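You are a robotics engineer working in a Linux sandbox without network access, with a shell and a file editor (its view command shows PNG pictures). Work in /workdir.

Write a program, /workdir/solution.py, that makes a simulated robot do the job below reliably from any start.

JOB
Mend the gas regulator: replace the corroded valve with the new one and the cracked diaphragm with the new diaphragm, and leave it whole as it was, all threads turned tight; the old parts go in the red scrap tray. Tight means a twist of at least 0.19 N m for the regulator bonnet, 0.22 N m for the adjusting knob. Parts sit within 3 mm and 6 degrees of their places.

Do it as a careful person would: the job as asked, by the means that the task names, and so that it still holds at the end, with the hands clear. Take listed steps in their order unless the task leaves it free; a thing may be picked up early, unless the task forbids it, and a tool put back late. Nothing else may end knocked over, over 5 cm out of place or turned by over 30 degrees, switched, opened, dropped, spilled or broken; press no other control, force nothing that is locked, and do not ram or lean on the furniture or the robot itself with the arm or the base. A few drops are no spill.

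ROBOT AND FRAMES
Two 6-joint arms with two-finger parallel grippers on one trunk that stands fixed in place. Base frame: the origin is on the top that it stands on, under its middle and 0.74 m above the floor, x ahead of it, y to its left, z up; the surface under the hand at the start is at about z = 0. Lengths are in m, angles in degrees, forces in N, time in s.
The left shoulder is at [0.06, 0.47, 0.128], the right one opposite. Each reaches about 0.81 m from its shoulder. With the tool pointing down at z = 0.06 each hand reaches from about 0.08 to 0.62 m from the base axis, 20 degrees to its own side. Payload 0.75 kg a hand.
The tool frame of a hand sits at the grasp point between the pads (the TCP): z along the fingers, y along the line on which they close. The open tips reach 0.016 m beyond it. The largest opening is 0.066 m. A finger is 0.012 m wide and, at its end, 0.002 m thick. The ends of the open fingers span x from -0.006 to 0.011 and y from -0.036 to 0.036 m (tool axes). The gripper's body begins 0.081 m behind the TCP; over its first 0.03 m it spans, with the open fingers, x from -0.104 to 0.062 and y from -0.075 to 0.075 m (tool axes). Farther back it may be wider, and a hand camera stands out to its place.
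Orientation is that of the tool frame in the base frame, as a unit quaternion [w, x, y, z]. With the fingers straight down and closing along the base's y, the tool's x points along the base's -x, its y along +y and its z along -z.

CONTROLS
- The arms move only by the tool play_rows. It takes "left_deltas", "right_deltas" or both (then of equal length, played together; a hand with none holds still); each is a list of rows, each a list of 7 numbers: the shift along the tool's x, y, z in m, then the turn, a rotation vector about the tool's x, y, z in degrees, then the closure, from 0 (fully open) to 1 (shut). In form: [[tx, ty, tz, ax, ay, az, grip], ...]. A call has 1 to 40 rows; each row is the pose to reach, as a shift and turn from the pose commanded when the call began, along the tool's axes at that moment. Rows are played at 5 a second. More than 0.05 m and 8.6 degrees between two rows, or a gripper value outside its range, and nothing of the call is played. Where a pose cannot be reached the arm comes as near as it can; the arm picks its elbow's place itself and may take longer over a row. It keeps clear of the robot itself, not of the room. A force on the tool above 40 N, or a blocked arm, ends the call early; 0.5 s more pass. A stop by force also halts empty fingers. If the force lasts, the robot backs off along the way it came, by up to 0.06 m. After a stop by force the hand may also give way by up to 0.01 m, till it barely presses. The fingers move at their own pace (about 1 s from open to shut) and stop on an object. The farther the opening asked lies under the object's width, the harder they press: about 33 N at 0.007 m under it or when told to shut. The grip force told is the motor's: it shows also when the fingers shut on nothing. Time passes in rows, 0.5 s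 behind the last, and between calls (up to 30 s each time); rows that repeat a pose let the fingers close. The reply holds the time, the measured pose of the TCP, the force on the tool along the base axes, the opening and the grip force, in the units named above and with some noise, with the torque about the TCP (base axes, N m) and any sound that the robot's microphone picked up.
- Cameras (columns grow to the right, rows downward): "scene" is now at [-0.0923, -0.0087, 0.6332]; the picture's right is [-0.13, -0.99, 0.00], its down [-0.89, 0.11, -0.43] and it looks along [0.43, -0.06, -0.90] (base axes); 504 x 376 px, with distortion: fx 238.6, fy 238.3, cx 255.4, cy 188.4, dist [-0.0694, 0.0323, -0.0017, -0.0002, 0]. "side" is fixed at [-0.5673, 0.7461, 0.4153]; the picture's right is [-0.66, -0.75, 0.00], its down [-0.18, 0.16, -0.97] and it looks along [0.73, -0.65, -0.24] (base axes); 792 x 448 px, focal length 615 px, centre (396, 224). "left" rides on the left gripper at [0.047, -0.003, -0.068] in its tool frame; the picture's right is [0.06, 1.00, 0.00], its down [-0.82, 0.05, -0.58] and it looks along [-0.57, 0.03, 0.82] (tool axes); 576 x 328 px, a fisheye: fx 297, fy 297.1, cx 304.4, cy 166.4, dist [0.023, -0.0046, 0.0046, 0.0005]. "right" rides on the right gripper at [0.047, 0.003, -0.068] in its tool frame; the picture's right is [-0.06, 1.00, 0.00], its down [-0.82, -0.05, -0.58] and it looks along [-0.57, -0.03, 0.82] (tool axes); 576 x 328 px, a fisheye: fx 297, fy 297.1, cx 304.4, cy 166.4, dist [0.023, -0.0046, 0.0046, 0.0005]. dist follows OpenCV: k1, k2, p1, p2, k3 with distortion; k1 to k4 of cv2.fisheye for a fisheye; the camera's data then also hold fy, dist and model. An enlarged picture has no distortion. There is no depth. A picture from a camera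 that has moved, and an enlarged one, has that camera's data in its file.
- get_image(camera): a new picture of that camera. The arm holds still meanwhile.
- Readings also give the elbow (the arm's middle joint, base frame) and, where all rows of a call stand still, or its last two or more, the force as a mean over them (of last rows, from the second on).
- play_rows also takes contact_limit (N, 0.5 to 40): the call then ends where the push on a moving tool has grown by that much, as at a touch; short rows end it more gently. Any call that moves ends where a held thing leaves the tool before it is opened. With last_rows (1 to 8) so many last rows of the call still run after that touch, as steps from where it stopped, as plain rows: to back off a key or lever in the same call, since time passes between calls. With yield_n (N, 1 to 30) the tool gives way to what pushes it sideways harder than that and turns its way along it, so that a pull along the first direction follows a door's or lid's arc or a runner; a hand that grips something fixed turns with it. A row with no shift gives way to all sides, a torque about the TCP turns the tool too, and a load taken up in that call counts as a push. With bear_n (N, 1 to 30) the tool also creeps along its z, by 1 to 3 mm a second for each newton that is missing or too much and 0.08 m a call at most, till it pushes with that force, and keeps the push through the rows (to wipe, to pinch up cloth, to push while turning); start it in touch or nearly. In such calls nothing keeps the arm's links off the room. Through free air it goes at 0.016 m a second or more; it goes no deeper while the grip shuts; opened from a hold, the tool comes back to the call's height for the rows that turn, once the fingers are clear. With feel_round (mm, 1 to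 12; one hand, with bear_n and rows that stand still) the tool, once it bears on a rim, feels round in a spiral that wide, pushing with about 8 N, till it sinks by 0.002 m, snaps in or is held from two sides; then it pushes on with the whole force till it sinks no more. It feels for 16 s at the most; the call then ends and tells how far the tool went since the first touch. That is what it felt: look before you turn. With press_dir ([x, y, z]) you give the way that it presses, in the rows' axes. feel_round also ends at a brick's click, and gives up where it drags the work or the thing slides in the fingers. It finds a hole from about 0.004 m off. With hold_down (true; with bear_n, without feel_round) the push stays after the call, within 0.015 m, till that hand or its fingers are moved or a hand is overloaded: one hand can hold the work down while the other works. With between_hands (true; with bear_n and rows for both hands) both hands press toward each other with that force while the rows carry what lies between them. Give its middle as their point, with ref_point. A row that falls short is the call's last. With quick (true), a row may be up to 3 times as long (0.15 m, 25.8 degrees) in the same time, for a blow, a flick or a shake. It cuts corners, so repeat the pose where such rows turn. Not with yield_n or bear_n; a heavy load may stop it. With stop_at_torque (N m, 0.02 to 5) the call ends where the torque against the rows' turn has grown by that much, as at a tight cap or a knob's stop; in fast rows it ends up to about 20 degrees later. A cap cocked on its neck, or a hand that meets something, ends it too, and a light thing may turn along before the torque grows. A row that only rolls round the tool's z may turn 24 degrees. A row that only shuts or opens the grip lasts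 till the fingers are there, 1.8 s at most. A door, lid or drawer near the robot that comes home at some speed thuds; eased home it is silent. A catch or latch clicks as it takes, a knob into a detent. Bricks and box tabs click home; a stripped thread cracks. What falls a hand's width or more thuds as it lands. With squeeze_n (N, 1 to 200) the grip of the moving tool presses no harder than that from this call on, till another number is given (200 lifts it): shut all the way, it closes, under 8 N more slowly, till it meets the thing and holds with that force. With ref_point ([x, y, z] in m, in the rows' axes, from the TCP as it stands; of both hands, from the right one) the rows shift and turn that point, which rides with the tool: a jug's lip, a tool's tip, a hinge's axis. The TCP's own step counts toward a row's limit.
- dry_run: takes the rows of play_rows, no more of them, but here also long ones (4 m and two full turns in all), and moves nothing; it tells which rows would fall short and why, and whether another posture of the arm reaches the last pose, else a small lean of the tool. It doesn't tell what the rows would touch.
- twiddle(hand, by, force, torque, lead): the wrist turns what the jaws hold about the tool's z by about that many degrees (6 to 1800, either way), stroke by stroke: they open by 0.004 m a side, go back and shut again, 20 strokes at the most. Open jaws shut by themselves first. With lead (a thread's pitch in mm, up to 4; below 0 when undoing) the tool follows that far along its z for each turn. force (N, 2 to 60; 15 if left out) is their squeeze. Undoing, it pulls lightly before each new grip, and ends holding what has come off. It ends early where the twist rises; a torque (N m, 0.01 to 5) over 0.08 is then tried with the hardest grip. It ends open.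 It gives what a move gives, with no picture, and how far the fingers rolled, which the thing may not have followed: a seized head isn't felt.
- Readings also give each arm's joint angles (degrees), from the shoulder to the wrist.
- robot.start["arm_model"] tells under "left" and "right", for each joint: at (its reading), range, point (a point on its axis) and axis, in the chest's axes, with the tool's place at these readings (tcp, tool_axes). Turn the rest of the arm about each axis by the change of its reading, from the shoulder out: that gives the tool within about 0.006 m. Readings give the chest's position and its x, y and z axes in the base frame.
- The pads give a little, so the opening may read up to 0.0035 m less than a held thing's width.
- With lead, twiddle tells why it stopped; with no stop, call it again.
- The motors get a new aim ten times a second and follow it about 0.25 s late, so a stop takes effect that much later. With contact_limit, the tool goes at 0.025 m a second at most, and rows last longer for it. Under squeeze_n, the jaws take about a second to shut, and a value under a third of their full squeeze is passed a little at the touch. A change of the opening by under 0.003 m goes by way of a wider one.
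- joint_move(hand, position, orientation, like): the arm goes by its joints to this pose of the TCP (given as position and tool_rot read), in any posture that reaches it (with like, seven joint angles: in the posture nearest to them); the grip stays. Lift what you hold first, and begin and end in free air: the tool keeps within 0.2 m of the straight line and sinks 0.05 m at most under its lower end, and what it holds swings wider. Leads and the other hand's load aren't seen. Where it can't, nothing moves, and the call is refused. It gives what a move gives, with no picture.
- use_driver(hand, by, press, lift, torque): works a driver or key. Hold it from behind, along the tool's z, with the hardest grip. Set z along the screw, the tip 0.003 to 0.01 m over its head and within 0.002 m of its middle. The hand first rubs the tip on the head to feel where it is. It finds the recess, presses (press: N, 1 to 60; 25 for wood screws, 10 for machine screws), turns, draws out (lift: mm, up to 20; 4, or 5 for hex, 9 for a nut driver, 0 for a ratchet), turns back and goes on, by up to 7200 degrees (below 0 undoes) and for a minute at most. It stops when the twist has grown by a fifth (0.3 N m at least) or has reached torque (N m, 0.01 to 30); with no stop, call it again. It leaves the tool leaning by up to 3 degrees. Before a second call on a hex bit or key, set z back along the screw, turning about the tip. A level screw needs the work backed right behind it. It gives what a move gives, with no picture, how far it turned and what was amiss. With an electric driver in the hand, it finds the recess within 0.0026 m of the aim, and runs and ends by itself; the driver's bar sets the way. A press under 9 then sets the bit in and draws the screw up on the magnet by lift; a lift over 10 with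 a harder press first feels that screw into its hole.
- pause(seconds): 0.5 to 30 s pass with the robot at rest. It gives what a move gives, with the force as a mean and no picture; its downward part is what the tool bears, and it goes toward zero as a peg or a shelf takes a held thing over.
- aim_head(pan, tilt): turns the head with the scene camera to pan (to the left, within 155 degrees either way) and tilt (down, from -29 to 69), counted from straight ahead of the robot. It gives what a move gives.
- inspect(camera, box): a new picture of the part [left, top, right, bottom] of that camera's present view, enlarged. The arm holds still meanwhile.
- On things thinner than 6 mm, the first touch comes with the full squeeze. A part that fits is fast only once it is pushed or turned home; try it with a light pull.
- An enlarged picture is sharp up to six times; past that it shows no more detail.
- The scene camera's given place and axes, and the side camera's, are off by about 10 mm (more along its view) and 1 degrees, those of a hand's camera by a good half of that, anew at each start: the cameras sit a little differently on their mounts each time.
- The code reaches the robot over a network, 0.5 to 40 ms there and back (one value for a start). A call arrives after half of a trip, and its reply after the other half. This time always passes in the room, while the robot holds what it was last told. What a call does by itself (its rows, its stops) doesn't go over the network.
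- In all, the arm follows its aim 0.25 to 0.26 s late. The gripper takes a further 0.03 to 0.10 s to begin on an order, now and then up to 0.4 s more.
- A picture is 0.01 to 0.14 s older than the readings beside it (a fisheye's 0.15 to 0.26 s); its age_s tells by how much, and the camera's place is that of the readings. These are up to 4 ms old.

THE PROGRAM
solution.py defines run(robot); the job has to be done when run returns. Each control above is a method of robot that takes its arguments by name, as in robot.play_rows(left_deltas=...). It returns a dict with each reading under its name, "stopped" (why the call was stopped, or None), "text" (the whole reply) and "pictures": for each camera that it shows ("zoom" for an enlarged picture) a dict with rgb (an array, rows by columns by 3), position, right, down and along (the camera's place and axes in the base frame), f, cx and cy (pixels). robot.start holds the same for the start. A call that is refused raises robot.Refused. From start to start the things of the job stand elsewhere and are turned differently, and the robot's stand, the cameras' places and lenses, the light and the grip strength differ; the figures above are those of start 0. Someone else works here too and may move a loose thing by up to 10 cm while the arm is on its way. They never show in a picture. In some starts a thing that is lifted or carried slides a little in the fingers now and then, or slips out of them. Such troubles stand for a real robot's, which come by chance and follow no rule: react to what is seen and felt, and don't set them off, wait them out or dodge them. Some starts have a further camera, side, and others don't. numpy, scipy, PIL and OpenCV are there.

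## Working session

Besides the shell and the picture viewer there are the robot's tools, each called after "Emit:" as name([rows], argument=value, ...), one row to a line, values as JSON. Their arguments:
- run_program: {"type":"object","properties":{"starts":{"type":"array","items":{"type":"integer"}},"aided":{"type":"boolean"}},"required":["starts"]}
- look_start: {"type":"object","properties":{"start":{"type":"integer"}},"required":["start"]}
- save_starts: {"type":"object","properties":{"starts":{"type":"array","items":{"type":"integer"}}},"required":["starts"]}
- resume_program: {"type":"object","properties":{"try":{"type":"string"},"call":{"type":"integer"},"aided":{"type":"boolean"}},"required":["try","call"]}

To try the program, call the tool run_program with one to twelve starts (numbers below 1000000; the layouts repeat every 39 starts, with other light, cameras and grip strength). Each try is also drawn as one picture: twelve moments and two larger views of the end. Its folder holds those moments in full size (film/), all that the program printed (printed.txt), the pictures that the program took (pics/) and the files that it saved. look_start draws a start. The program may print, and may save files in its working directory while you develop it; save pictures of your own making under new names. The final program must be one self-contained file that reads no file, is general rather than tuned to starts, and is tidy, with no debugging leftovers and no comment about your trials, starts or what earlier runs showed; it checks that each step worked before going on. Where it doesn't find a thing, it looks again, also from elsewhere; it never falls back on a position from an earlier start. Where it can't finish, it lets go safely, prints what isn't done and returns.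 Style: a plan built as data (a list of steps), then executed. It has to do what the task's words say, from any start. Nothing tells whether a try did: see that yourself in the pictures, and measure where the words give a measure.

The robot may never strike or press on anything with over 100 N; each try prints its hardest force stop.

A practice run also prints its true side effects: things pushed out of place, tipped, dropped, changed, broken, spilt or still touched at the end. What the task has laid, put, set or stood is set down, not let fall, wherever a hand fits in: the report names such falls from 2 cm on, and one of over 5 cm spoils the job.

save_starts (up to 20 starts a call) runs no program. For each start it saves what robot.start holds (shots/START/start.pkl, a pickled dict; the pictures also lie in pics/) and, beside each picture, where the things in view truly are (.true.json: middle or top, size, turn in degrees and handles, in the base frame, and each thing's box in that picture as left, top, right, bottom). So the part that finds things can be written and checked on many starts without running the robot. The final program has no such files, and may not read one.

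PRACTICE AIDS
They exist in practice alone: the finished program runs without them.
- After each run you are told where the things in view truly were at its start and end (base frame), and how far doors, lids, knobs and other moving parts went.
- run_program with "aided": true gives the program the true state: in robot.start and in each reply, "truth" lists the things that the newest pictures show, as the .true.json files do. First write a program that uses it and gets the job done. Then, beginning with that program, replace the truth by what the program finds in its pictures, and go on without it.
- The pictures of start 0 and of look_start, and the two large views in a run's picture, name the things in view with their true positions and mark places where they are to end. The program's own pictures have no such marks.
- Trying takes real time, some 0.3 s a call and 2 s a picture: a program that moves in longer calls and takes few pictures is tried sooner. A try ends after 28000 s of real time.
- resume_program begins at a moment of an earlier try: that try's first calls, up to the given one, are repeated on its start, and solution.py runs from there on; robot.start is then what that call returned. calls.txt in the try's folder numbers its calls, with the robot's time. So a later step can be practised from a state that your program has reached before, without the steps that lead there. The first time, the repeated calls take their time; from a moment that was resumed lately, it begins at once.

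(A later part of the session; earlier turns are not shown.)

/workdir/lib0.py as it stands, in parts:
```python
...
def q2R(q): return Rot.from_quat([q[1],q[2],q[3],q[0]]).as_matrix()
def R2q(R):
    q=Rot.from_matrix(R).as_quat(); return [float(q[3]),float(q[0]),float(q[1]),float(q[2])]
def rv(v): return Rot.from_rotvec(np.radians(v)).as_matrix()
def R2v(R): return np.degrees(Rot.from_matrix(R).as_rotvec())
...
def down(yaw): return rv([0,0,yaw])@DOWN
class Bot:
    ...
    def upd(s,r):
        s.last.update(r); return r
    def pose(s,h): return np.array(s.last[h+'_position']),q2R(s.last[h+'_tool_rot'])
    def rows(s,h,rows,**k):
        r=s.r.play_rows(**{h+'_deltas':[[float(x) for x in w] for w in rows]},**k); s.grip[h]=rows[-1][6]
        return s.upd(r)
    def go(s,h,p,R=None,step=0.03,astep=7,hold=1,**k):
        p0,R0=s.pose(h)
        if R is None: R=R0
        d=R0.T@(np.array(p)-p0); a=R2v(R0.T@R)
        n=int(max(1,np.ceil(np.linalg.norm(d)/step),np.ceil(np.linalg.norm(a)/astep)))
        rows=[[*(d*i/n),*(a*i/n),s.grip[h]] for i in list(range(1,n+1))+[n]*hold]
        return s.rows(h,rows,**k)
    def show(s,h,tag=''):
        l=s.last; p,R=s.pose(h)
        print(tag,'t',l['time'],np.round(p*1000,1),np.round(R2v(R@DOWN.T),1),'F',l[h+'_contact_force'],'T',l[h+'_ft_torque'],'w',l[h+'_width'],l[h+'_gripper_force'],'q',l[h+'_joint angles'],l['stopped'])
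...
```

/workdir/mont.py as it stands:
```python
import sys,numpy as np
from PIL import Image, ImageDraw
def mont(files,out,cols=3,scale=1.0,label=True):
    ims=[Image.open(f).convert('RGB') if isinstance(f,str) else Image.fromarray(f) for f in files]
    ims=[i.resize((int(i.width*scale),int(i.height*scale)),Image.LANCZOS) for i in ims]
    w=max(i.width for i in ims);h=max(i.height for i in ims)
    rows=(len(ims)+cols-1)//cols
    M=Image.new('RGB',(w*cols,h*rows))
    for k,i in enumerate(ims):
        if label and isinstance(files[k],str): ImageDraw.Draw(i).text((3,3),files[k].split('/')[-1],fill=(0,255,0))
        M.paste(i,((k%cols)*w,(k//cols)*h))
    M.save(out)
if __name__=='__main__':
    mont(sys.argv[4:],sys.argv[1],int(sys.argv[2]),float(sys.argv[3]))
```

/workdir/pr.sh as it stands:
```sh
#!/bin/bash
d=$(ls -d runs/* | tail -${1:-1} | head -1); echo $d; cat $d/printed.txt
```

```bash
cd /workdir; ls runs/005_start0; cat > /tmp/a.py <<'E'
import pickle,numpy as np,sys
sys.path.insert(0,'/workdir')
from mont import mont
from lib0 import *
D=pickle.load(open('runs/005_start0/cal.pkl','rb'))
mont([d['pic']['rgb'] for d in D['data'][::5]],'pics/m.png',4,0.7)
for s in (0,2,8):
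  D=pickle.load(open(f'runs/005_start{s}/cal.pkl','rb'))
  for d in D['data'][::15]:
    h=d['h'];p=d['pic'];R=q2R(d['read'][h+'_tool_rot']);t=np.array(d['read'][h+'_position'])
    print(s,h,np.round(R.T@(p['position']-t)*1000,1),np.round(R.T@p['right'],3),np.round(R.T@p['along'],3),p['f'],p['cx'],p['cy'],p['dist'])
for s in range(20):
    d=pickle.load(open(f'shots/{s}/start.pkl','rb'))
    m=d['arm_model']['right']; P=np.array(m['point'])
    print(s,d['chest position'],P[1],np.round([np.linalg.norm(P[3]-P[1]),np.linalg.norm(P[5]-P[3]),np.linalg.norm(P[5]-m['tcp'])],4),d['right_position'],d['left_position'],d['pictures']['right']['f'],d['pictures']['scene']['f'])
E
python3 /tmp/a.py
```

```text
cal.pkl
calls.txt
film
film.png
pics
printed.txt
solution.py
0 right [ 48.2   2.7 -67.9] [-0.058  0.998 -0.   ] [-0.575 -0.033  0.818] 297.0 304.4 166.4 [ 0.023  -0.0046  0.0046  0.0005]
0 right [ 47.6   1.9 -67.4] [-0.058  0.998 -0.002] [-0.574 -0.032  0.819] 297.0 304.4 166.4 [ 0.023  -0.0046  0.0046  0.0005]
0 left [ 47.2  -2.6 -68.7] [0.06  0.998 0.001] [-0.573  0.034  0.819] 297.0 304.4 166.4 [ 0.023  -0.0046  0.0046  0.0005]
0 left [ 47.5  -2.7 -68.8] [0.062 0.998 0.002] [-0.574  0.034  0.818] 297.0 304.4 166.4 [ 0.023  -0.0046  0.0046  0.0005]
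2 right [ 45.5   3.  -67.1] [-0.06   0.998  0.001] [-0.575 -0.035  0.817] 297.0 304.4 166.4 [ 0.023  -0.0046  0.0046  0.0005]
2 right [ 46.5   3.8 -67.5] [-0.059  0.998 -0.002] [-0.575 -0.033  0.818] 297.0 304.4 166.4 [ 0.023  -0.0046  0.0046  0.0005]
2 left [ 46.8  -3.1 -69.2] [0.06  0.998 0.001] [-0.573  0.034  0.819] 297.0 304.4 166.4 [ 0.023  -0.0046  0.0046  0.0005]
2 left [ 46.5  -2.8 -68.7] [0.059 0.998 0.001] [-0.574  0.033  0.818] 297.0 304.4 166.4 [ 0.023  -0.0046  0.0046  0.0005]
8 right [ 48.4   2.  -68.1] [-0.057  0.998 -0.001] [-0.573 -0.032  0.819] 297.0 304.4 166.4 [ 0.023  -0.0046  0.0046  0.0005]
8 right [ 47.3   4.4 -67.7] [-0.057  0.998 -0.   ] [-0.574 -0.033  0.818] 297.0 304.4 166.4 [ 0.023  -0.0046  0.0046  0.0005]
8 left [ 47.5  -2.6 -69. ] [0.062 0.998 0.   ] [-0.574  0.036  0.818] 297.0 304.4 166.4 [ 0.023  -0.0046  0.0046  0.0005]
8 left [ 47.3  -2.2 -68.5] [0.062 0.998 0.   ] [-0.573  0.035  0.819] 297.0 304.4 166.4 [ 0.023  -0.0046  0.0046  0.0005]
0 [-0.0001, 0.0001, 0.1278] [ 0.06 -0.47  0.  ] [0.3059 0.3    0.1997] [0.3059, -0.1771, 0.2963] [0.3371, 0.105, 0.2313] 297.0 238.6
1 [-0.0001, 0.0003, 0.1279] [ 0.06 -0.47  0.  ] [0.3059 0.3001 0.1998] [0.3324, -0.1144, 0.2307] [0.3058, 0.1769, 0.2316] 297.0 212.7
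2 [-0.0001, -0.0001, 0.1281] [ 0.06 -0.47  0.  ] [0.3059 0.3    0.1997] [0.3229, -0.1415, 0.2319] [0.3432, 0.082, 0.2305] 297.0 206.9
3 [-0.0001, -0.0001, 0.128] [ 0.06 -0.47  0.  ] [0.3059 0.3    0.1998] [0.3201, -0.1468, 0.2316] [0.2788, 0.0745, 0.2818] 297.0 248.1
4 [-0.0001, 0.0, 0.1279] [ 0.06 -0.47  0.  ] [0.3059 0.3001 0.1998] [0.2744, -0.087, 0.2667] [0.3193, 0.1522, 0.232] 297.0 208.5
5 [0.0001, -0.0001, 0.1281] [ 0.06 -0.47  0.  ] [0.3059 0.3    0.1997] [0.2764, -0.2211, 0.3222] [0.2871, 0.0173, 0.2303] 297.0 222.6
6 [0.0001, -0.0001, 0.1282] [ 0.06 -0.47  0.  ] [0.3058 0.3    0.1997] [0.2945, -0.1961, 0.299] [0.3347, 0.1133, 0.2535] 297.0 209.4
7 [0.0, -0.0002, 0.1282] [ 0.06 -0.47  0.  ] [0.3059 0.3    0.1997] [0.3484, -0.2296, 0.2323] [0.3472, 0.0638, 0.2519] 297.0 269.0
8 [-0.0001, -0.0002, 0.1278] [ 0.06 -0.47  0.  ] [0.3058 0.3    0.1997] [0.3028, -0.1819, 0.2833] [0.3498, 0.0421, 0.2301] 297.0 259.9
9 [0.0, 0.0002, 0.1281] [ 0.06 -0.47  0.  ] [0.3059 0.3001 0.1997] [0.3078, -0.1727, 0.2742] [0.3314, 0.1221, 0.2312] 297.0 222.7
10 [-0.0001, 0.0001, 0.128] [ 0.06 -0.47  0.  ] [0.3059 0.3    0.1997] [0.324, -0.1386, 0.2577] [0.2816, 0.063, 0.2676] 297.0 202.1
11 [-0.0001, 0.0001, 0.1281] [ 0.06 -0.47  0.  ] [0.3059 0.2999 0.1997] [0.3221, -0.4079, 0.3231] [0.3949, 0.4696, 0.2026] 297.0 267.8
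12 [0.0001, -0.0001, 0.1279] [ 0.06 -0.47  0.  ] [0.3059 0.3    0.1997] [0.3049, -0.1784, 0.2852] [0.2844, 0.0504, 0.2778] 297.0 244.2
13 [-0.0002, 0.0001, 0.1279] [ 0.06 -0.47  0.  ] [0.3059 0.3    0.1997] [0.3537, -0.3002, 0.2328] [0.3474, 0.0619, 0.2299] 297.0 256.1
14 [-0.0001, 0.0, 0.1279] [ 0.06 -0.47  0.  ] [0.3059 0.3    0.1997] [0.3049, -0.1779, 0.2605] [0.3346, 0.1128, 0.231] 297.0 203.1
15 [0.0001, 0.0, 0.1281] [ 0.06 -0.47  0.  ] [0.3059 0.3    0.1997] [0.3133, -0.1631, 0.2879] [0.3351, 0.1125, 0.2661] 297.0 263.8
16 [0.0002, -0.0001, 0.1278] [ 0.06 -0.47  0.  ] [0.3059 0.3001 0.1997] [0.3121, -0.1638, 0.2327] [0.3113, 0.167, 0.2318] 297.0 233.8
17 [-0.0, -0.0001, 0.128] [ 0.06 -0.47  0.  ] [0.3059 0.3    0.1997] [0.3224, -0.1429, 0.232] [0.2774, 0.082, 0.2817] 297.0 234.5
18 [0.0001, 0.0001, 0.128] [ 0.06 -0.47  0.  ] [0.3059 0.2999 0.1997] [0.392, -0.2899, 0.2323] [0.2873, 0.0081, 0.2298] 297.0 232.9
19 [-0.0, -0.0, 0.128] [ 0.06 -0.47  0.  ] [0.3059 0.2999 0.1997] [0.3205, -0.1468, 0.2315] [0.3417, 0.0868, 0.2307] 297.0 267.6
```

View /workdir/pics/m.png

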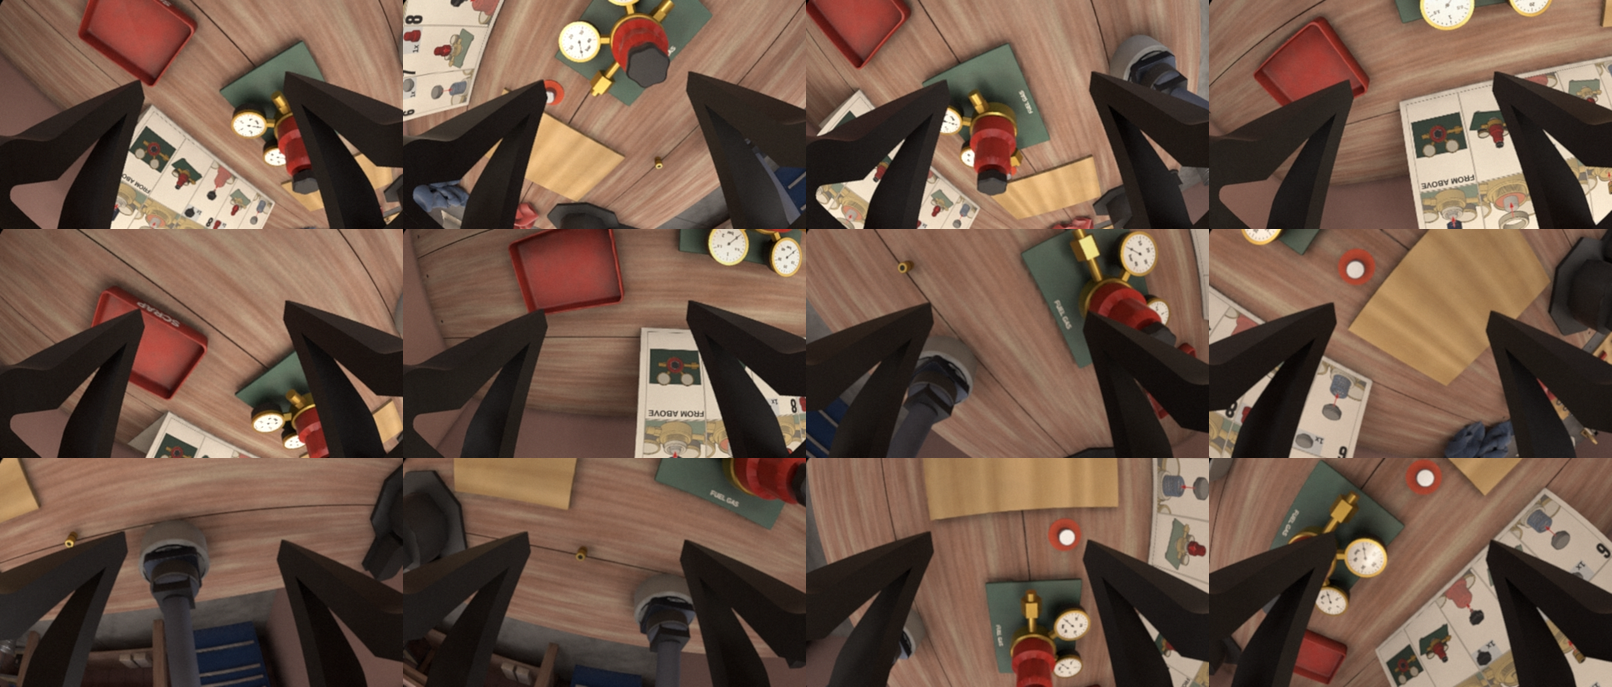

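```bash
cd /workdir; cat > kin.py <<'E'
import numpy as np
from scipy.spatial.transform import Rotation as Rot
def Rx(a): c,s=np.cos(a),np.sin(a); return np.array([[1,0,0],[0,c,-s],[0,s,c]])
def Ry(a): c,s=np.cos(a),np.sin(a); return np.array([[c,0,s],[0,1,0],[-s,0,c]])
def Rz(a): c,s=np.cos(a),np.sin(a); return np.array([[c,-s,0],[s,c,0],[0,0,1]])
L1,L2,L3=0.30585,0.3,0.19974
def fk(h,q,full=False):
    """q in rad (6)"""
    s=1 if h=='right' else -1
    S=np.array([0.06,-0.47*s,0.128])
    R0=Rz(s*q[0]); R1=R0@Ry(q[1]); E=S+R1@[0,0,L1]
    R2=R1@Ry(q[2]); W=E+R2@[0,0,L2]
    R3=R2@Rz(s*q[3]); R4=R3@Ry(q[4]); R5=R4@Rz(s*q[5])
    P=W+R5@[0,0,L3]
    if full:
        ax=np.array([s*np.array([0,0,1.]),R0[:,1],R0[:,1],s*R2[:,2],R3[:,1],s*R4[:,2]])
        pt=np.array([S,S,E,W,W,W])
        return P,R5,ax,pt
    return P,R5
def jac(h,q):
    P,R,ax,pt=fk(h,q,True)
    return np.vstack([np.cross(ax,P-pt).T,ax.T])
def ik(h,p,R,q0):
    q=np.array(q0,float)
    for i in range(30):
        P,Rq=fk(h,q); e=np.r_[p-P,Rot.from_matrix(R@Rq.T).as_rotvec()]
        if np.abs(e).max()<1e-8: break
        q+=np.linalg.lstsq(jac(h,q),e,rcond=None)[0]
    return q
E
cat > /tmp/a.py <<'E'
import pickle,numpy as np,sys
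sys.path.insert(0,'/workdir')
from lib0 import *
from kin import *
np.set_printoptions(suppress=True,linewidth=150)
for s in (0,2,8):
  D=pickle.load(open(f'runs/005_start{s}/cal.pkl','rb'))
  for h in ('right','left'):
    A=[];B=[];E=[];C=[];RR=[]
    for d in D['data']:
        if d['h']!=h: continue
        p=d['pic'];R=q2R(d['read'][h+'_tool_rot']);t=np.array(d['read'][h+'_position'])
        q=np.radians(np.delete(d['read'][h+'_joint angles'],2))
        P,Rq=fk(h,q)
        E.append(np.r_[(t-P)*1000,R2v(R@Rq.T)])
        A.append(np.c_[R,np.eye(3)]);B.append(p['position']-t)
        C.append(Rq.T@(p['position']-P)*1000); RR.append((Rq.T@np.c_[p['right'],p['down'],p['along']]))
    x=np.linalg.lstsq(np.vstack(A),np.hstack(B),rcond=None)[0]
    print(s,h,'fk err',np.mean(E,0).round(2),np.std(E,0).round(2))
    print('   cam',(x*1000).round(2),np.std(np.vstack(A)@x-np.hstack(B))*1000,np.mean(C,0).round(2),np.std(C,0).round(2))
    if s==0: print(np.mean(RR,0).round(4))
E
python3 /tmp/a.py
```

```text
0 right fk err [ 24.84  48.69 -14.14   0.02   0.01  -0.04] [11.59  5.98 15.04  0.06  0.06  0.05]
   cam [ 47.08   2.8  -68.33  -0.82  -0.84  -0.77] 0.1620957947872442 [ 23.67   0.   -52.5 ] [23.91 43.4  14.97]
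[[-0.0591 -0.816  -0.5751]
 [ 0.9983 -0.0484 -0.0339]
 [-0.0002 -0.5761  0.8174]]
0 left fk err [ 22.39 -50.58 -17.02  -0.02  -0.01   0.05] [ 9.66  4.99 10.55  0.08  0.07  0.06]
   cam [ 47.08  -2.75 -68.14   0.36   0.03   0.68] 0.15662796720554345 [ 31.08  12.36 -52.06] [26.5  44.53 11.8 ]
[[ 0.062  -0.8164 -0.5742]
 [ 0.9981  0.0509  0.0354]
 [ 0.0003 -0.5753  0.8179]]
2 right fk err [ 24.89  48.65 -14.23   0.03   0.01  -0.06] [11.45  6.02 15.02  0.07  0.05  0.06]
   cam [ 47.07   2.82 -68.59   1.1    0.83  -1.13] 0.15579966394687816 [ 23.03  -0.55 -52.2 ] [25.3  45.06 14.85]
2 left fk err [ 22.41 -50.55 -17.12  -0.02   0.     0.04] [ 9.58  5.15 10.62  0.08  0.06  0.06]
   cam [ 47.05  -2.79 -68.46  -0.45   0.06   0.42] 0.16418685676284434 [ 30.9   12.12 -52.05] [26.21 44.29 11.69]
8 right fk err [ 24.56  48.91 -13.06   0.01   0.01  -0.05] [11.15  5.52 15.97  0.07  0.07  0.05]
   cam [ 47.06   2.8  -68.47  -0.86  -1.19  -1.06] 0.15415499411904884 [ 22.    -1.42 -52.9 ] [23.97 41.83 15.39]
8 left fk err [ 22.67 -50.14 -18.14  -0.04  -0.     0.05] [9.92 5.43 9.69 0.08 0.07 0.07]
   cam [ 47.06  -2.81 -68.81   0.5    0.12   0.08] 0.14184420122212843 [ 30.43  11.83 -50.71] [26.31 44.05 11.34]
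```

```bash
cd /workdir; sed -i 's/E=S+R1@\[0,0,L1\]/E=S+R1@[0.05955,0,0.3]/' kin.py; python3 /tmp/a.py | grep -v '^ *\['
```

```text
0 right fk err [-0.04  0.05  0.04  0.02  0.01 -0.04] [0.31 0.17 0.2  0.06 0.06 0.05]
   cam [ 47.08   2.8  -68.33  -0.82  -0.84  -0.77] 0.1620957947872442 [ 47.33   3.11 -67.61] [0.78 0.87 0.25]
0 left fk err [-0.03  0.01  0.04 -0.02 -0.01  0.05] [0.24 0.21 0.22 0.08 0.07 0.06]
   cam [ 47.08  -2.75 -68.14   0.36   0.03   0.68] 0.15662796720554345 [ 47.14  -2.74 -68.81] [0.36 0.24 0.23]
2 right fk err [ 0.05  0.01  0.02  0.03  0.01 -0.06] [0.23 0.2  0.29 0.07 0.05 0.06]
   cam [ 47.07   2.82 -68.59   1.1    0.83  -1.13] 0.15579966394687816 [ 46.69   2.52 -67.43] [0.91 0.94 0.35]
2 left fk err [-0.03 -0.03  0.03 -0.02  0.    0.04] [0.25 0.16 0.27 0.08 0.06 0.06]
   cam [ 47.05  -2.79 -68.46  -0.45   0.06   0.42] 0.16418685676284434 [ 46.94  -2.97 -68.86] [0.39 0.33 0.33]
8 right fk err [-0.06 -0.01  0.    0.01  0.01 -0.05] [0.22 0.19 0.27 0.07 0.07 0.05]
   cam [ 47.06   2.8  -68.47  -0.86  -1.19  -1.06] 0.15415499411904884 [ 47.64   3.09 -67.42] [0.84 1.14 0.35]
8 left fk err [-0.01 -0.03  0.06 -0.04 -0.    0.05] [0.24 0.18 0.27 0.08 0.07 0.07]
   cam [ 47.06  -2.81 -68.81   0.5    0.12   0.08] 0.14184420122212843 [ 47.16  -2.73 -68.9 ] [0.47 0.32 0.27]
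```

```bash
cd /workdir; cat > ba_feat.py <<'E'
import pickle,numpy as np,sys,cv2
from lib0 import *
from kin import *
def unproj(p,uv):
    K=np.array([[p['f'],0,p['cx']],[0,p['fy'],p['cy']],[0,0,1]])
    x=(uv[:,0]-p['cx'])/p['f'];y=(uv[:,1]-p['cy'])/p['fy'];td=np.hypot(x,y);t=td.copy();k=p['dist']
    for i in range(10): t=td/(1+k[0]*t**2+k[1]*t**4+k[2]*t**6+k[3]*t**8)
    s=np.sin(t)/np.maximum(td,1e-9)
    return np.c_[x*s,y*s,np.cos(t)]
for s in map(int,sys.argv[1:]):
    D=pickle.load(open(f'runs/005_start{s}/cal.pkl','rb'))['data']
    sift=cv2.SIFT_create(4000,contrastThreshold=0.008,edgeThreshold=8)
    F=[]
    for h in ('right','left'):
        ims=np.array([d['pic']['rgb'].max(2) for d in D if d['h']==h])
        m=(np.percentile(ims,85,axis=0)>90).astype(np.uint8); m=cv2.erode(m,np.ones((9,9)))
        for d in D:
            if d['h']!=h: continue
            g=cv2.cvtColor(d['pic']['rgb'],cv2.COLOR_RGB2GRAY)
            k,de=sift.detectAndCompute(g,m); uv=np.array([a.pt for a in k])-0.25
            de=np.sqrt(de/de.sum(1,keepdims=True)).astype(np.float32)
            p=d['pic'];F.append(dict(ray=unproj(p,uv+0.5),de=de,C=p['position'],R=np.c_[p['right'],p['down'],p['along']]))
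    bf=cv2.BFMatcher();M=[]
    for i in range(len(F)):
        for j in range(i):
            a,b=F[i],F[j]
            mm=[x for x,y in bf.knnMatch(a['de'],b['de'],k=2) if x.distance<0.8*y.distance]
            if len(mm)<12: continue
            ia=np.array([x.queryIdx for x in mm]);ib=np.array([x.trainIdx for x in mm])
            ra=a['ray'][ia]@a['R'].T;rb=b['ray'][ib]@b['R'].T
            n=np.cross(ra,b['C']-a['C']);n/=np.linalg.norm(n,axis=1,keepdims=True)
            ok=np.abs((n*rb).sum(1))<0.25
            ia,ib=ia[ok],ib[ok]
            if len(ia)<12: continue
            xa=a['ray'][ia];xb=b['ray'][ib]
            E,inl=cv2.findEssentialMat(xa[:,:2]/xa[:,2:],xb[:,:2]/xb[:,2:],np.eye(3),cv2.RANSAC,0.999,0.004)
            if E is None or inl.sum()<12: continue
            inl=inl.ravel()>0
            M.append((i,j,xa[inl],xb[inl]))
    print(s,len(M),sum(len(m[2]) for m in M),np.mean([len(f['de']) for f in F]))
    cnt=np.zeros(len(F),int)
    for m in M: cnt[m[0]]+=len(m[2]);cnt[m[1]]+=len(m[2])
    print(cnt)
    pickle.dump(M,open(f'/tmp/match{s}.pkl','wb'))
E
time python3 ba_feat.py 0 2 8
```

```text
0 1348 63618 1456.4166666666667
[3077 2909 1663 1586 2073 2846 2237 2547 2729  755 2750 1844 2521 3257
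 1246 2367 1576 1679 2851 2040 1052 2801 2704 2411 2922 1722 2878 2638
 2715  691 2580 2147 2114 2456 1247 1398 1719  722 2714 2640 1601 1526
 2432 2284  591 2037 2992 2446  282 2232 2302 1829 2888 1789 1898 3001
 2565 1243 2415 2059]
2 1380 73176 1656.0333333333333
[2610 2673 1004 1660 1190 2156 1632 2108 2213  698 2107 1907 1640 2760
  848 2208 1331 1479 1977 1929 1301 2367 2379 2125 2494 1449 2634 2173
 2287  481 3635 3482 3372 3630 2260 2022 2226  837 4071 2942 3090 2895
 2980 3686 1212 3649 3747 3231  576 3377 3207 2850 3913 2975 3476 4193
 4194 2225 3466 3113]
8 1469 129672 1574.4833333333333
[4979 5720 7749 3653 5189 6399 6582 5144 5407 5456 1553 6366 2875 5159
 7649 3149 3580 2421 3197 8018 3972 2589 6212 3283 4241 6867 2097 7312
 5530 6625 1479 6016 2546 5437 6022 1348  714  880 1264 3904 3267 4525
 5980 3421 6019 2538 4451 4219 3861  436 4145 3210 2645 3867 5986 4598
 5600 5833 3054 3106]
real	2m43.399s
user	4m2.155s
sys	0m1.667s
```

```bash
cd /workdir; cat > ba_fit.py <<'E'
import pickle,numpy as np,sys,cv2
from lib0 import *
from kin import *
from scipy.optimize import least_squares
np.set_printoptions(suppress=True,linewidth=170,precision=2)
MR={'right':np.array([[-0.0591,-0.816,-0.5751],[0.9983,-0.0484,-0.0339],[-0.0002,-0.5761,0.8174]]),'left':np.array([[0.062,-0.8164,-0.5742],[0.9981,0.0509,0.0354],[0.0003,-0.5753,0.8179]])}
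for h in MR: MR[h]=Rot.from_matrix(MR[h]).as_matrix()
MP={'right':np.array([47.07,2.8,-68.4])/1000,'left':np.array([47.07,-2.8,-68.4])/1000}
def grav(h,q):
    P,R,ax,pt=fk(h,q,True); S,E,W=pt[1],pt[2],pt[3]
    ms=[(0.8,S+0.68*(E-S),1),(0.32,E+0.35*(W-E),2),(0.41,E+0.83*(W-E),3),(0.115,W+0.047*R[:,2],4),(0.7,W+0.11*R[:,2]-0.012*R[:,0],5)]
    return np.array([sum(ax[j]@np.cross(c-pt[j],[0,0,-9.81*m]) for m,c,k in ms if k>=j) for j in range(6)])
def load(s):
    D=pickle.load(open(f'runs/005_start{s}/cal.pkl','rb'))['data']
    for d in D:
        h=d['h'];q=np.radians(np.delete(d['read'][h+'_joint angles'],2))
        p=d['pic'];R=Rot.from_matrix(np.c_[p['right'],p['down'],p['along']]).as_matrix()@MR[h].T
        d['q']=ik(h,np.array(d['read'][h+'_position']),R,q); d['g']=grav(h,d['q'])
        d['tau']=jac(h,q).T@np.r_[d['read'][h+'_contact_force'],d['read'][h+'_ft_torque']]
    M=pickle.load(open(f'/tmp/match{s}.pkl','rb'));rng=np.random.default_rng(0)
    I=[];J=[];A=[];B=[]
    for i,j,a,b in M:
        if len(a)<20: continue
        k=rng.permutation(len(a))[:25];I+=[i]*len(k);J+=[j]*len(k);A.append(a[k]);B.append(b[k])
    return D,np.array(I),np.array(J),np.vstack(A),np.vstack(B)
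def epi(C,R,I,J,A,B):
    ra=np.einsum('nij,nj->ni',R[I],A);rb=np.einsum('nij,nj->ni',R[J],B);t=C[J]-C[I]
    na=np.cross(t,ra);nb=np.cross(t,rb)
    return (na*rb).sum(1)/np.sqrt((na**2).sum(1)+(nb**2).sum(1))*297
def poses(D,x,free=None):
    C=[];R=[]
    for n,d in enumerate(D):
        h=d['h'];y=x[:18] if h=='right' else x[18:36]
        q=d['q']+np.radians(y[:6]+y[12:18]*d['g'])
        P,Rq=fk(h,q)
        c=P+Rq@(MP[h]+y[6:9]/1000);r=Rq@rv(y[9:12])@MR[h]
        if free is not None: c=c+free[n,:3]/1000;r=rv(free[n,3:])@r
        C.append(c);R.append(r)
    return np.array(C),np.array(R)
if __name__=='__main__':
  for s in map(int,sys.argv[1:]):
    D,I,J,A,B=load(s)
    pri=np.tile(np.r_[[3]*6,[5]*3,[1]*3,[.001,.5,.5,3,3,3]],2)
    x=np.zeros(36)
    for sc in (10,3,1,0.5):
        r=least_squares(lambda x:np.r_[epi(*poses(D,x),I,J,A,B),x/pri*0.3],x,loss='cauchy',f_scale=sc,max_nfev=15);x=r.x
        print(s,sc,np.median(np.abs(r.fun[:-36])))
    for y in (x[:18],x[18:]): print('off',y[:6],'mount',y[6:12],'comp',y[12:])
    from scipy.sparse import lil_matrix
    n=len(D);S=lil_matrix((len(I)+6*n,6*n),dtype=int)
    for k in range(6): S[np.arange(len(I)),I*6+k]=1;S[np.arange(len(I)),J*6+k]=1
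    S[len(I)+np.arange(6*n),np.arange(6*n)]=1
    C0,R0=poses(D,x)
    def pf(f):
        f=f.reshape(-1,6);return C0+f[:,:3]/1000,Rot.from_rotvec(np.radians(f[:,3:])).as_matrix()@R0
    f=np.zeros(6*n)
    for sc in (2,0.7,0.3):
        r=least_squares(lambda f:np.r_[epi(*pf(f),I,J,A,B),f*np.tile([.03]*3+[.1]*3,n)],f,loss='cauchy',f_scale=sc,jac_sparsity=S,max_nfev=30,x_scale=np.tile([3.]*3+[1]*3,n));f=r.x
        print('free',np.median(np.abs(r.fun[:len(I)])))
    f=f.reshape(-1,6);print(np.median(np.abs(f),0),f.std(0))
    pickle.dump((x,f,pf(f)),open(f'/tmp/ba{s}.pkl','wb'))
E
time python3 ba_fit.py 0 2 8
```

```text
0 10 0.3107433442937515
0 3 0.30219737382925227
0 1 0.29955581880710636
0 0.5 0.2962447346910083
off [ 1.26  0.    0.7  -2.52 -0.33 -6.68] mount [-2.4  -0.59  1.17 -0.31  0.14 -0.26] comp [ 0.   -0.02 -0.13  0.02  0.09 -1.56]
off [-0.71 -0.06 -0.13  1.18  2.    1.93] mount [-4.76  4.41  4.78 -0.24  0.39 -0.31] comp [ 0.    0.02  0.08 -0.31 -0.48 -1.32]
free 0.2313674915462201
free 0.22803987607349002
free 0.22450692943626885
[0.11 0.09 0.08 0.03 0.02 0.02] [0.19 0.17 0.17 0.05 0.05 0.06]
2 10 0.3102558868214389
2 3 0.28979609693080954
2 1 0.2873609433027081
2 0.5 0.28724626041191836
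off [-0.45 -0.17  0.87 -0.48  2.57  0.28] mount [-5.95  1.86  2.36  0.38 -0.57 -0.04] comp [-0.   -0.01 -0.12  0.89  0.99  0.63]
off [ 1.63  1.27 -0.71 -3.19 -0.01 -3.05] mount [ 1.49  3.86 -0.33 -0.06  1.25  0.14] comp [ 0.   -0.05 -0.06 -0.03  0.05 -2.11]
free 0.22388818545604997
free 0.21730189681942502
free 0.21238452512457554
[0.24 0.15 0.22 0.05 0.05 0.03] [0.38 0.23 0.3  0.06 0.08 0.06]
8 10 0.27348247258636976
8 3 0.22390524074755738
8 1 0.21441646492583816
8 0.5 0.2129273454655905
off [ 0.09  0.34 -1.06 -1.61  0.47 -0.57] mount [ 2.32 -5.96  2.99  0.26 -0.18  0.07] comp [ 0.   -0.04  0.32 -0.17 -0.51 -0.56]
off [ 0.79  0.23  0.37 -1.41 -1.01  4.3 ] mount [-7.28  0.61 -0.58  0.46  0.25 -0.29] comp [ 0.   -0.02 -0.09  0.16  0.29 -2.06]
free 0.16136607008604906
free 0.15287876440945836
free 0.15095887080943085
[0.09 0.12 0.12 0.03 0.02 0.03] [0.18 0.28 0.59 0.05 0.04 0.47]
real	3m17.833s
user	3m55.146s
sys	0m0.295s
```

```bash
cd /workdir
cat lib0.py kin.py > solution.py; cat >> solution.py <<'E'
def run(robot):
    b=Bot(robot); h='right'
    rng=np.random.default_rng(2)
    data=[]
    def meas():
        l=b.last; q=np.radians(np.delete(l[h+'_joint angles'],2)); p,R=b.pose(h)
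        J=jac(h,q);P,Rq=fk(h,q)
        A=np.vstack([J[:3]/0.00006,J[3:]/0.0008,np.eye(6)/0.0005]);e=np.r_[(p-P)/0.00006,np.radians(R2v(R@Rq.T))/0.0008,np.zeros(6)]
        q=q+np.linalg.lstsq(A,e,rcond=None)[0]
        return q,J.T@np.r_[l[h+'_contact_force'],l[h+'_ft_torque']]
    b.go('left',[0.22,0.40,0.28],down(0))
    for P in ([0.24,-0.03,0.2],[0.2,-0.2,0.1],[0.22,-0.12,0.2]):
        R=down(60);P=np.array(P)
        r=b.upd(robot.joint_move(hand=h,position=list(P),orientation=R2q(R)));b.show(h)
        q,t=meas();qa=ik(h,P,R,q);q0=qa.copy()
        data.append(('jm',qa,q,t))
        for i in range(45):
            sc=[0.3,0.7,2.0][i%3]
            qn=q0+np.radians(rng.normal(0,sc,6)*[1,0.6,1,1,1,1]) if i%3==2 else qa+np.radians(rng.normal(0,sc,6)*[1,0.6,1,1,1,1])
            p0,R0=fk(h,qa);rows=[]
            n=3
            for k in list(range(1,n+1))+[n]:
                p1,R1=fk(h,qa+(qn-qa)*k/n);rows.append([*(R0.T@(p1-p0)),*R2v(R0.T@R1),0])
            b.rows(h,rows);qa=qn
            data.append(('mv',qa,*meas()))
            if i%9==8:
                b.upd(robot.pause(seconds=3));data.append(('pause',qa,*meas()))
        b.go(h,[P[0],P[1],0.22])
    pickle.dump(data,open('fr.pkl','wb'))
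E
```

```text
(no output)
```

Emit:
run_program(starts=[0,2], aided=true)

```text
start 0: the program ran to its end; ended at 242 s after 157 calls; force stops 0; side effects: none; picture: runs/006_start0/film.png
truly, at the start (base frame, m): regulator body middle [0.25, -0.026, 0.036], turned -94.0 degrees; new valve middle [0.059, 0.146, 0.011], turned 126.0 degrees; new diaphragm middle [0.302, 0.129, 0.01], turned 146.0 degrees; regulator bonnet middle [0.242, -0.025, 0.093], turned -94.0 degrees; adjusting knob middle [0.242, -0.025, 0.133], turned -94.0 degrees; scrap tray top [0.33, -0.28, 0.004], turned -83.0 degrees; regulator leaflet middle [0.532, 0.031, 0.133], turned -92.0 degrees; service board middle [0.254, 0.269, 0.005], turned -92.0 degrees; red scrap tray middle [0.33, -0.28, 0.014], turned -83.0 degrees
truly, at the end (base frame, m): regulator body middle [0.25, -0.026, 0.036], turned -94.0 degrees; new valve middle [0.059, 0.146, 0.011], turned 126.0 degrees; new diaphragm middle [0.302, 0.129, 0.01], turned 146.0 degrees; regulator bonnet middle [0.242, -0.025, 0.093], turned -94.0 degrees; adjusting knob middle [0.242, -0.025, 0.133], turned -94.0 degrees; scrap tray top [0.33, -0.28, 0.004], turned -83.0 degrees; red scrap tray middle [0.33, -0.28, 0.014], turned -83.0 degrees; service board middle [0.254, 0.269, 0.005], turned -92.0 degrees; red towel middle [0.277, 0.57, 0.02], its own corners [[0.238, 0.565, 0.001], [0.199, 0.5, 0.022], [0.226, 0.526, 0.032], [0.307, 0.693, 0.001]], 25% lying open; regulator leaflet middle [0.532, 0.031, 0.133], turned -92.0 degrees; bent rod middle [0.224, 0.732, 0.022], turned -88.0 degrees; clamp strap middle [0.103, 0.739, 0.016], turned 2.0 degrees
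 t 4.2 [238.1 -33.6 191.3] [-1.1  1.3 59.6] F [-3.0, -6.0, -2.4] T [-0.05, 0.05, -0.05] w 0.066 0.0 q [67.8, 24.3, 0.0, 63.1, 0.1, 94.3, 8.1] None
 t 84.1 [ 198.1 -200.1   93.8] [-0.7  1.1 60. ] F [1.1, 3.9, 0.6] T [-0.03, -0.02, -0.01] w 0.066 0.1 q [62.9, -3.5, 0.0, 120.8, 0.0, 64.0, 2.8] None
 t 164.1 [ 220.  -125.6  193. ] [-0.7  1.1 60. ] F [-1.6, -4.5, -1.7] T [-0.06, 0.01, 0.1] w 0.066 0.0 q [65.1, 5.1, 0.0, 90.5, 0.0, 85.8, 5.1] None

start 2: the program ran to its end; ended at 243 s after 157 calls; force stops 0; side effects: none; picture: runs/006_start2/film.png
truly, at the start (base frame, m): regulator body middle [0.239, -0.013, 0.036], turned -70.0 degrees; new valve middle [0.147, 0.236, 0.02], turned 143.0 degrees; new diaphragm middle [0.328, 0.166, 0.019], turned 112.0 degrees; regulator bonnet middle [0.232, -0.015, 0.093], turned -70.0 degrees; adjusting knob middle [0.232, -0.015, 0.133], turned -70.0 degrees; scrap tray top [0.25, -0.303, 0.004], turned -75.0 degrees; regulator leaflet middle [0.543, -0.124, 0.133], turned -90.0 degrees; red scrap tray middle [0.25, -0.303, 0.014], turned -75.0 degrees; service board middle [0.276, 0.264, 0.005], turned -89.0 degrees
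truly, at the end (base frame, m): regulator body middle [0.239, -0.013, 0.036], turned -70.0 degrees; new valve middle [0.147, 0.236, 0.02], turned 143.0 degrees; new diaphragm middle [0.328, 0.166, 0.019], turned 112.0 degrees; regulator bonnet middle [0.232, -0.015, 0.093], turned -70.0 degrees; adjusting knob middle [0.232, -0.015, 0.133], turned -70.0 degrees; scrap tray top [0.25, -0.303, 0.004], turned -75.0 degrees; red scrap tray middle [0.25, -0.303, 0.014], turned -75.0 degrees; red towel middle [0.277, 0.57, 0.02], its own corners [[0.238, 0.565, 0.001], [0.199, 0.5, 0.022], [0.226, 0.526, 0.032], [0.307, 0.693, 0.001]], 25% lying open; service board middle [0.276, 0.264, 0.005], turned -89.0 degrees; regulator leaflet middle [0.543, -0.124, 0.133], turned -90.0 degrees; bent rod middle [0.224, 0.732, 0.022], turned -88.0 degrees
 t 4.4 [239.6 -33.4 190.9] [-1.   1.4 59.2] F [-2.2, -5.1, -1.7] T [0.0, -0.04, -0.06] w 0.066 0.1 q [67.6, 24.4, 0.0, 62.9, 0.1, 94.3, 8.4] None
 t 84.8 [ 198.2 -200.1   93.9] [-0.8  0.8 60.2] F [1.5, 4.1, 0.0] T [-0.03, -0.02, -0.01] w 0.066 0.0 q [63.1, -3.6, 0.0, 120.9, -0.3, 63.9, 3.0] None
 t 164.9 [ 219.7 -125.4  192.6] [-1.1  1.4 60. ] F [-1.4, -4.2, -1.9] T [-0.05, -0.06, 0.08] w 0.066 0.0 q [65.1, 5.4, 0.0, 90.2, 0.0, 86.2, 5.1] None
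```

```bash
cd /workdir; python3 -c "import matplotlib" ; cat > plot.py <<'E'
import numpy as np,cv2
def panel(series,w=420,h=300,title='',lines=False):
    im=np.full((h,w,3),255,np.uint8)
    X=np.hstack([s[0] for s in series]);Y=np.hstack([s[1] for s in series])
    x0,x1,y0,y1=X.min(),X.max()+1e-9,Y.min(),Y.max()+1e-9
    f=lambda x,y:(int(40+(x-x0)/(x1-x0)*(w-50)),int(h-20-(y-y0)/(y1-y0)*(h-40)))
    if x0<0<x1: cv2.line(im,f(0,y0),f(0,y1),(200,200,200))
    if y0<0<y1: cv2.line(im,f(x0,0),f(x1,0),(200,200,200))
    cols=[(220,0,0),(0,150,0),(0,0,220),(200,120,0),(160,0,160),(0,160,160)]
    for k,(x,y) in enumerate(series):
        pts=[f(a,b) for a,b in zip(x,y)]
        for p in pts: cv2.circle(im,p,2,cols[k%6],-1)
        if lines: cv2.polylines(im,[np.array(pts)],False,cols[k%6])
    T=lambda t,p:cv2.putText(im,t,p,0,0.4,(0,0,0))
    T(title,(60,12));T(f'{y1:.3g}',(0,24));T(f'{y0:.3g}',(0,h-22));T(f'{x0:.3g}',(35,h-4));T(f'{x1:.3g}',(w-45,h-4))
    return im
E
cat > /tmp/a.py <<'E'
import pickle,numpy as np,sys,glob
sys.path.insert(0,'/workdir')
from plot import *; from mont import mont
P=[]
for f in sorted(glob.glob('runs/006_start*/fr.pkl')):
    D=pickle.load(open(f,'rb'))
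    k=np.cumsum([d[0]=='jm' for d in D]);qa,q,t=[np.array([d[i] for d in D]) for i in (1,2,3)]
    e=np.degrees(qa-q);dq=np.degrees(np.diff(q,axis=0,prepend=q[:1]));dq[[d[0]=='jm' for d in D]]=0
    if not P:
        P+=[panel([(e[k==m,j],t[k==m,j]) for m in (1,2,3)],330,250,title=f'tau vs aim-q j{j}') for j in range(6)]
    P+=[panel([(dq[k==m,j],e[k==m,j]) for m in (1,2,3)],330,250,title=f'aim-q vs dq j{j}') for j in range(6)]
mont(P,'pics/m.png',6,1)
E
python3 /tmp/a.py; ./pr.sh
```

```text
runs/006_start2
 t 4.4 [239.6 -33.4 190.9] [-1.   1.4 59.2] F [-2.2, -5.1, -1.7] T [0.0, -0.04, -0.06] w 0.066 0.1 q [67.6, 24.4, 0.0, 62.9, 0.1, 94.3, 8.4] None
 t 84.8 [ 198.2 -200.1   93.9] [-0.8  0.8 60.2] F [1.5, 4.1, 0.0] T [-0.03, -0.02, -0.01] w 0.066 0.0 q [63.1, -3.6, 0.0, 120.9, -0.3, 63.9, 3.0] None
 t 164.9 [ 219.7 -125.4  192.6] [-1.1  1.4 60. ] F [-1.4, -4.2, -1.9] T [-0.05, -0.06, 0.08] w 0.066 0.0 q [65.1, 5.4, 0.0, 90.2, 0.0, 86.2, 5.1] NoneTraceback (most recent call last):
  File "<string>", line 1, in <module>
    import matplotlib
ModuleNotFoundError: No module named 'matplotlib'
```

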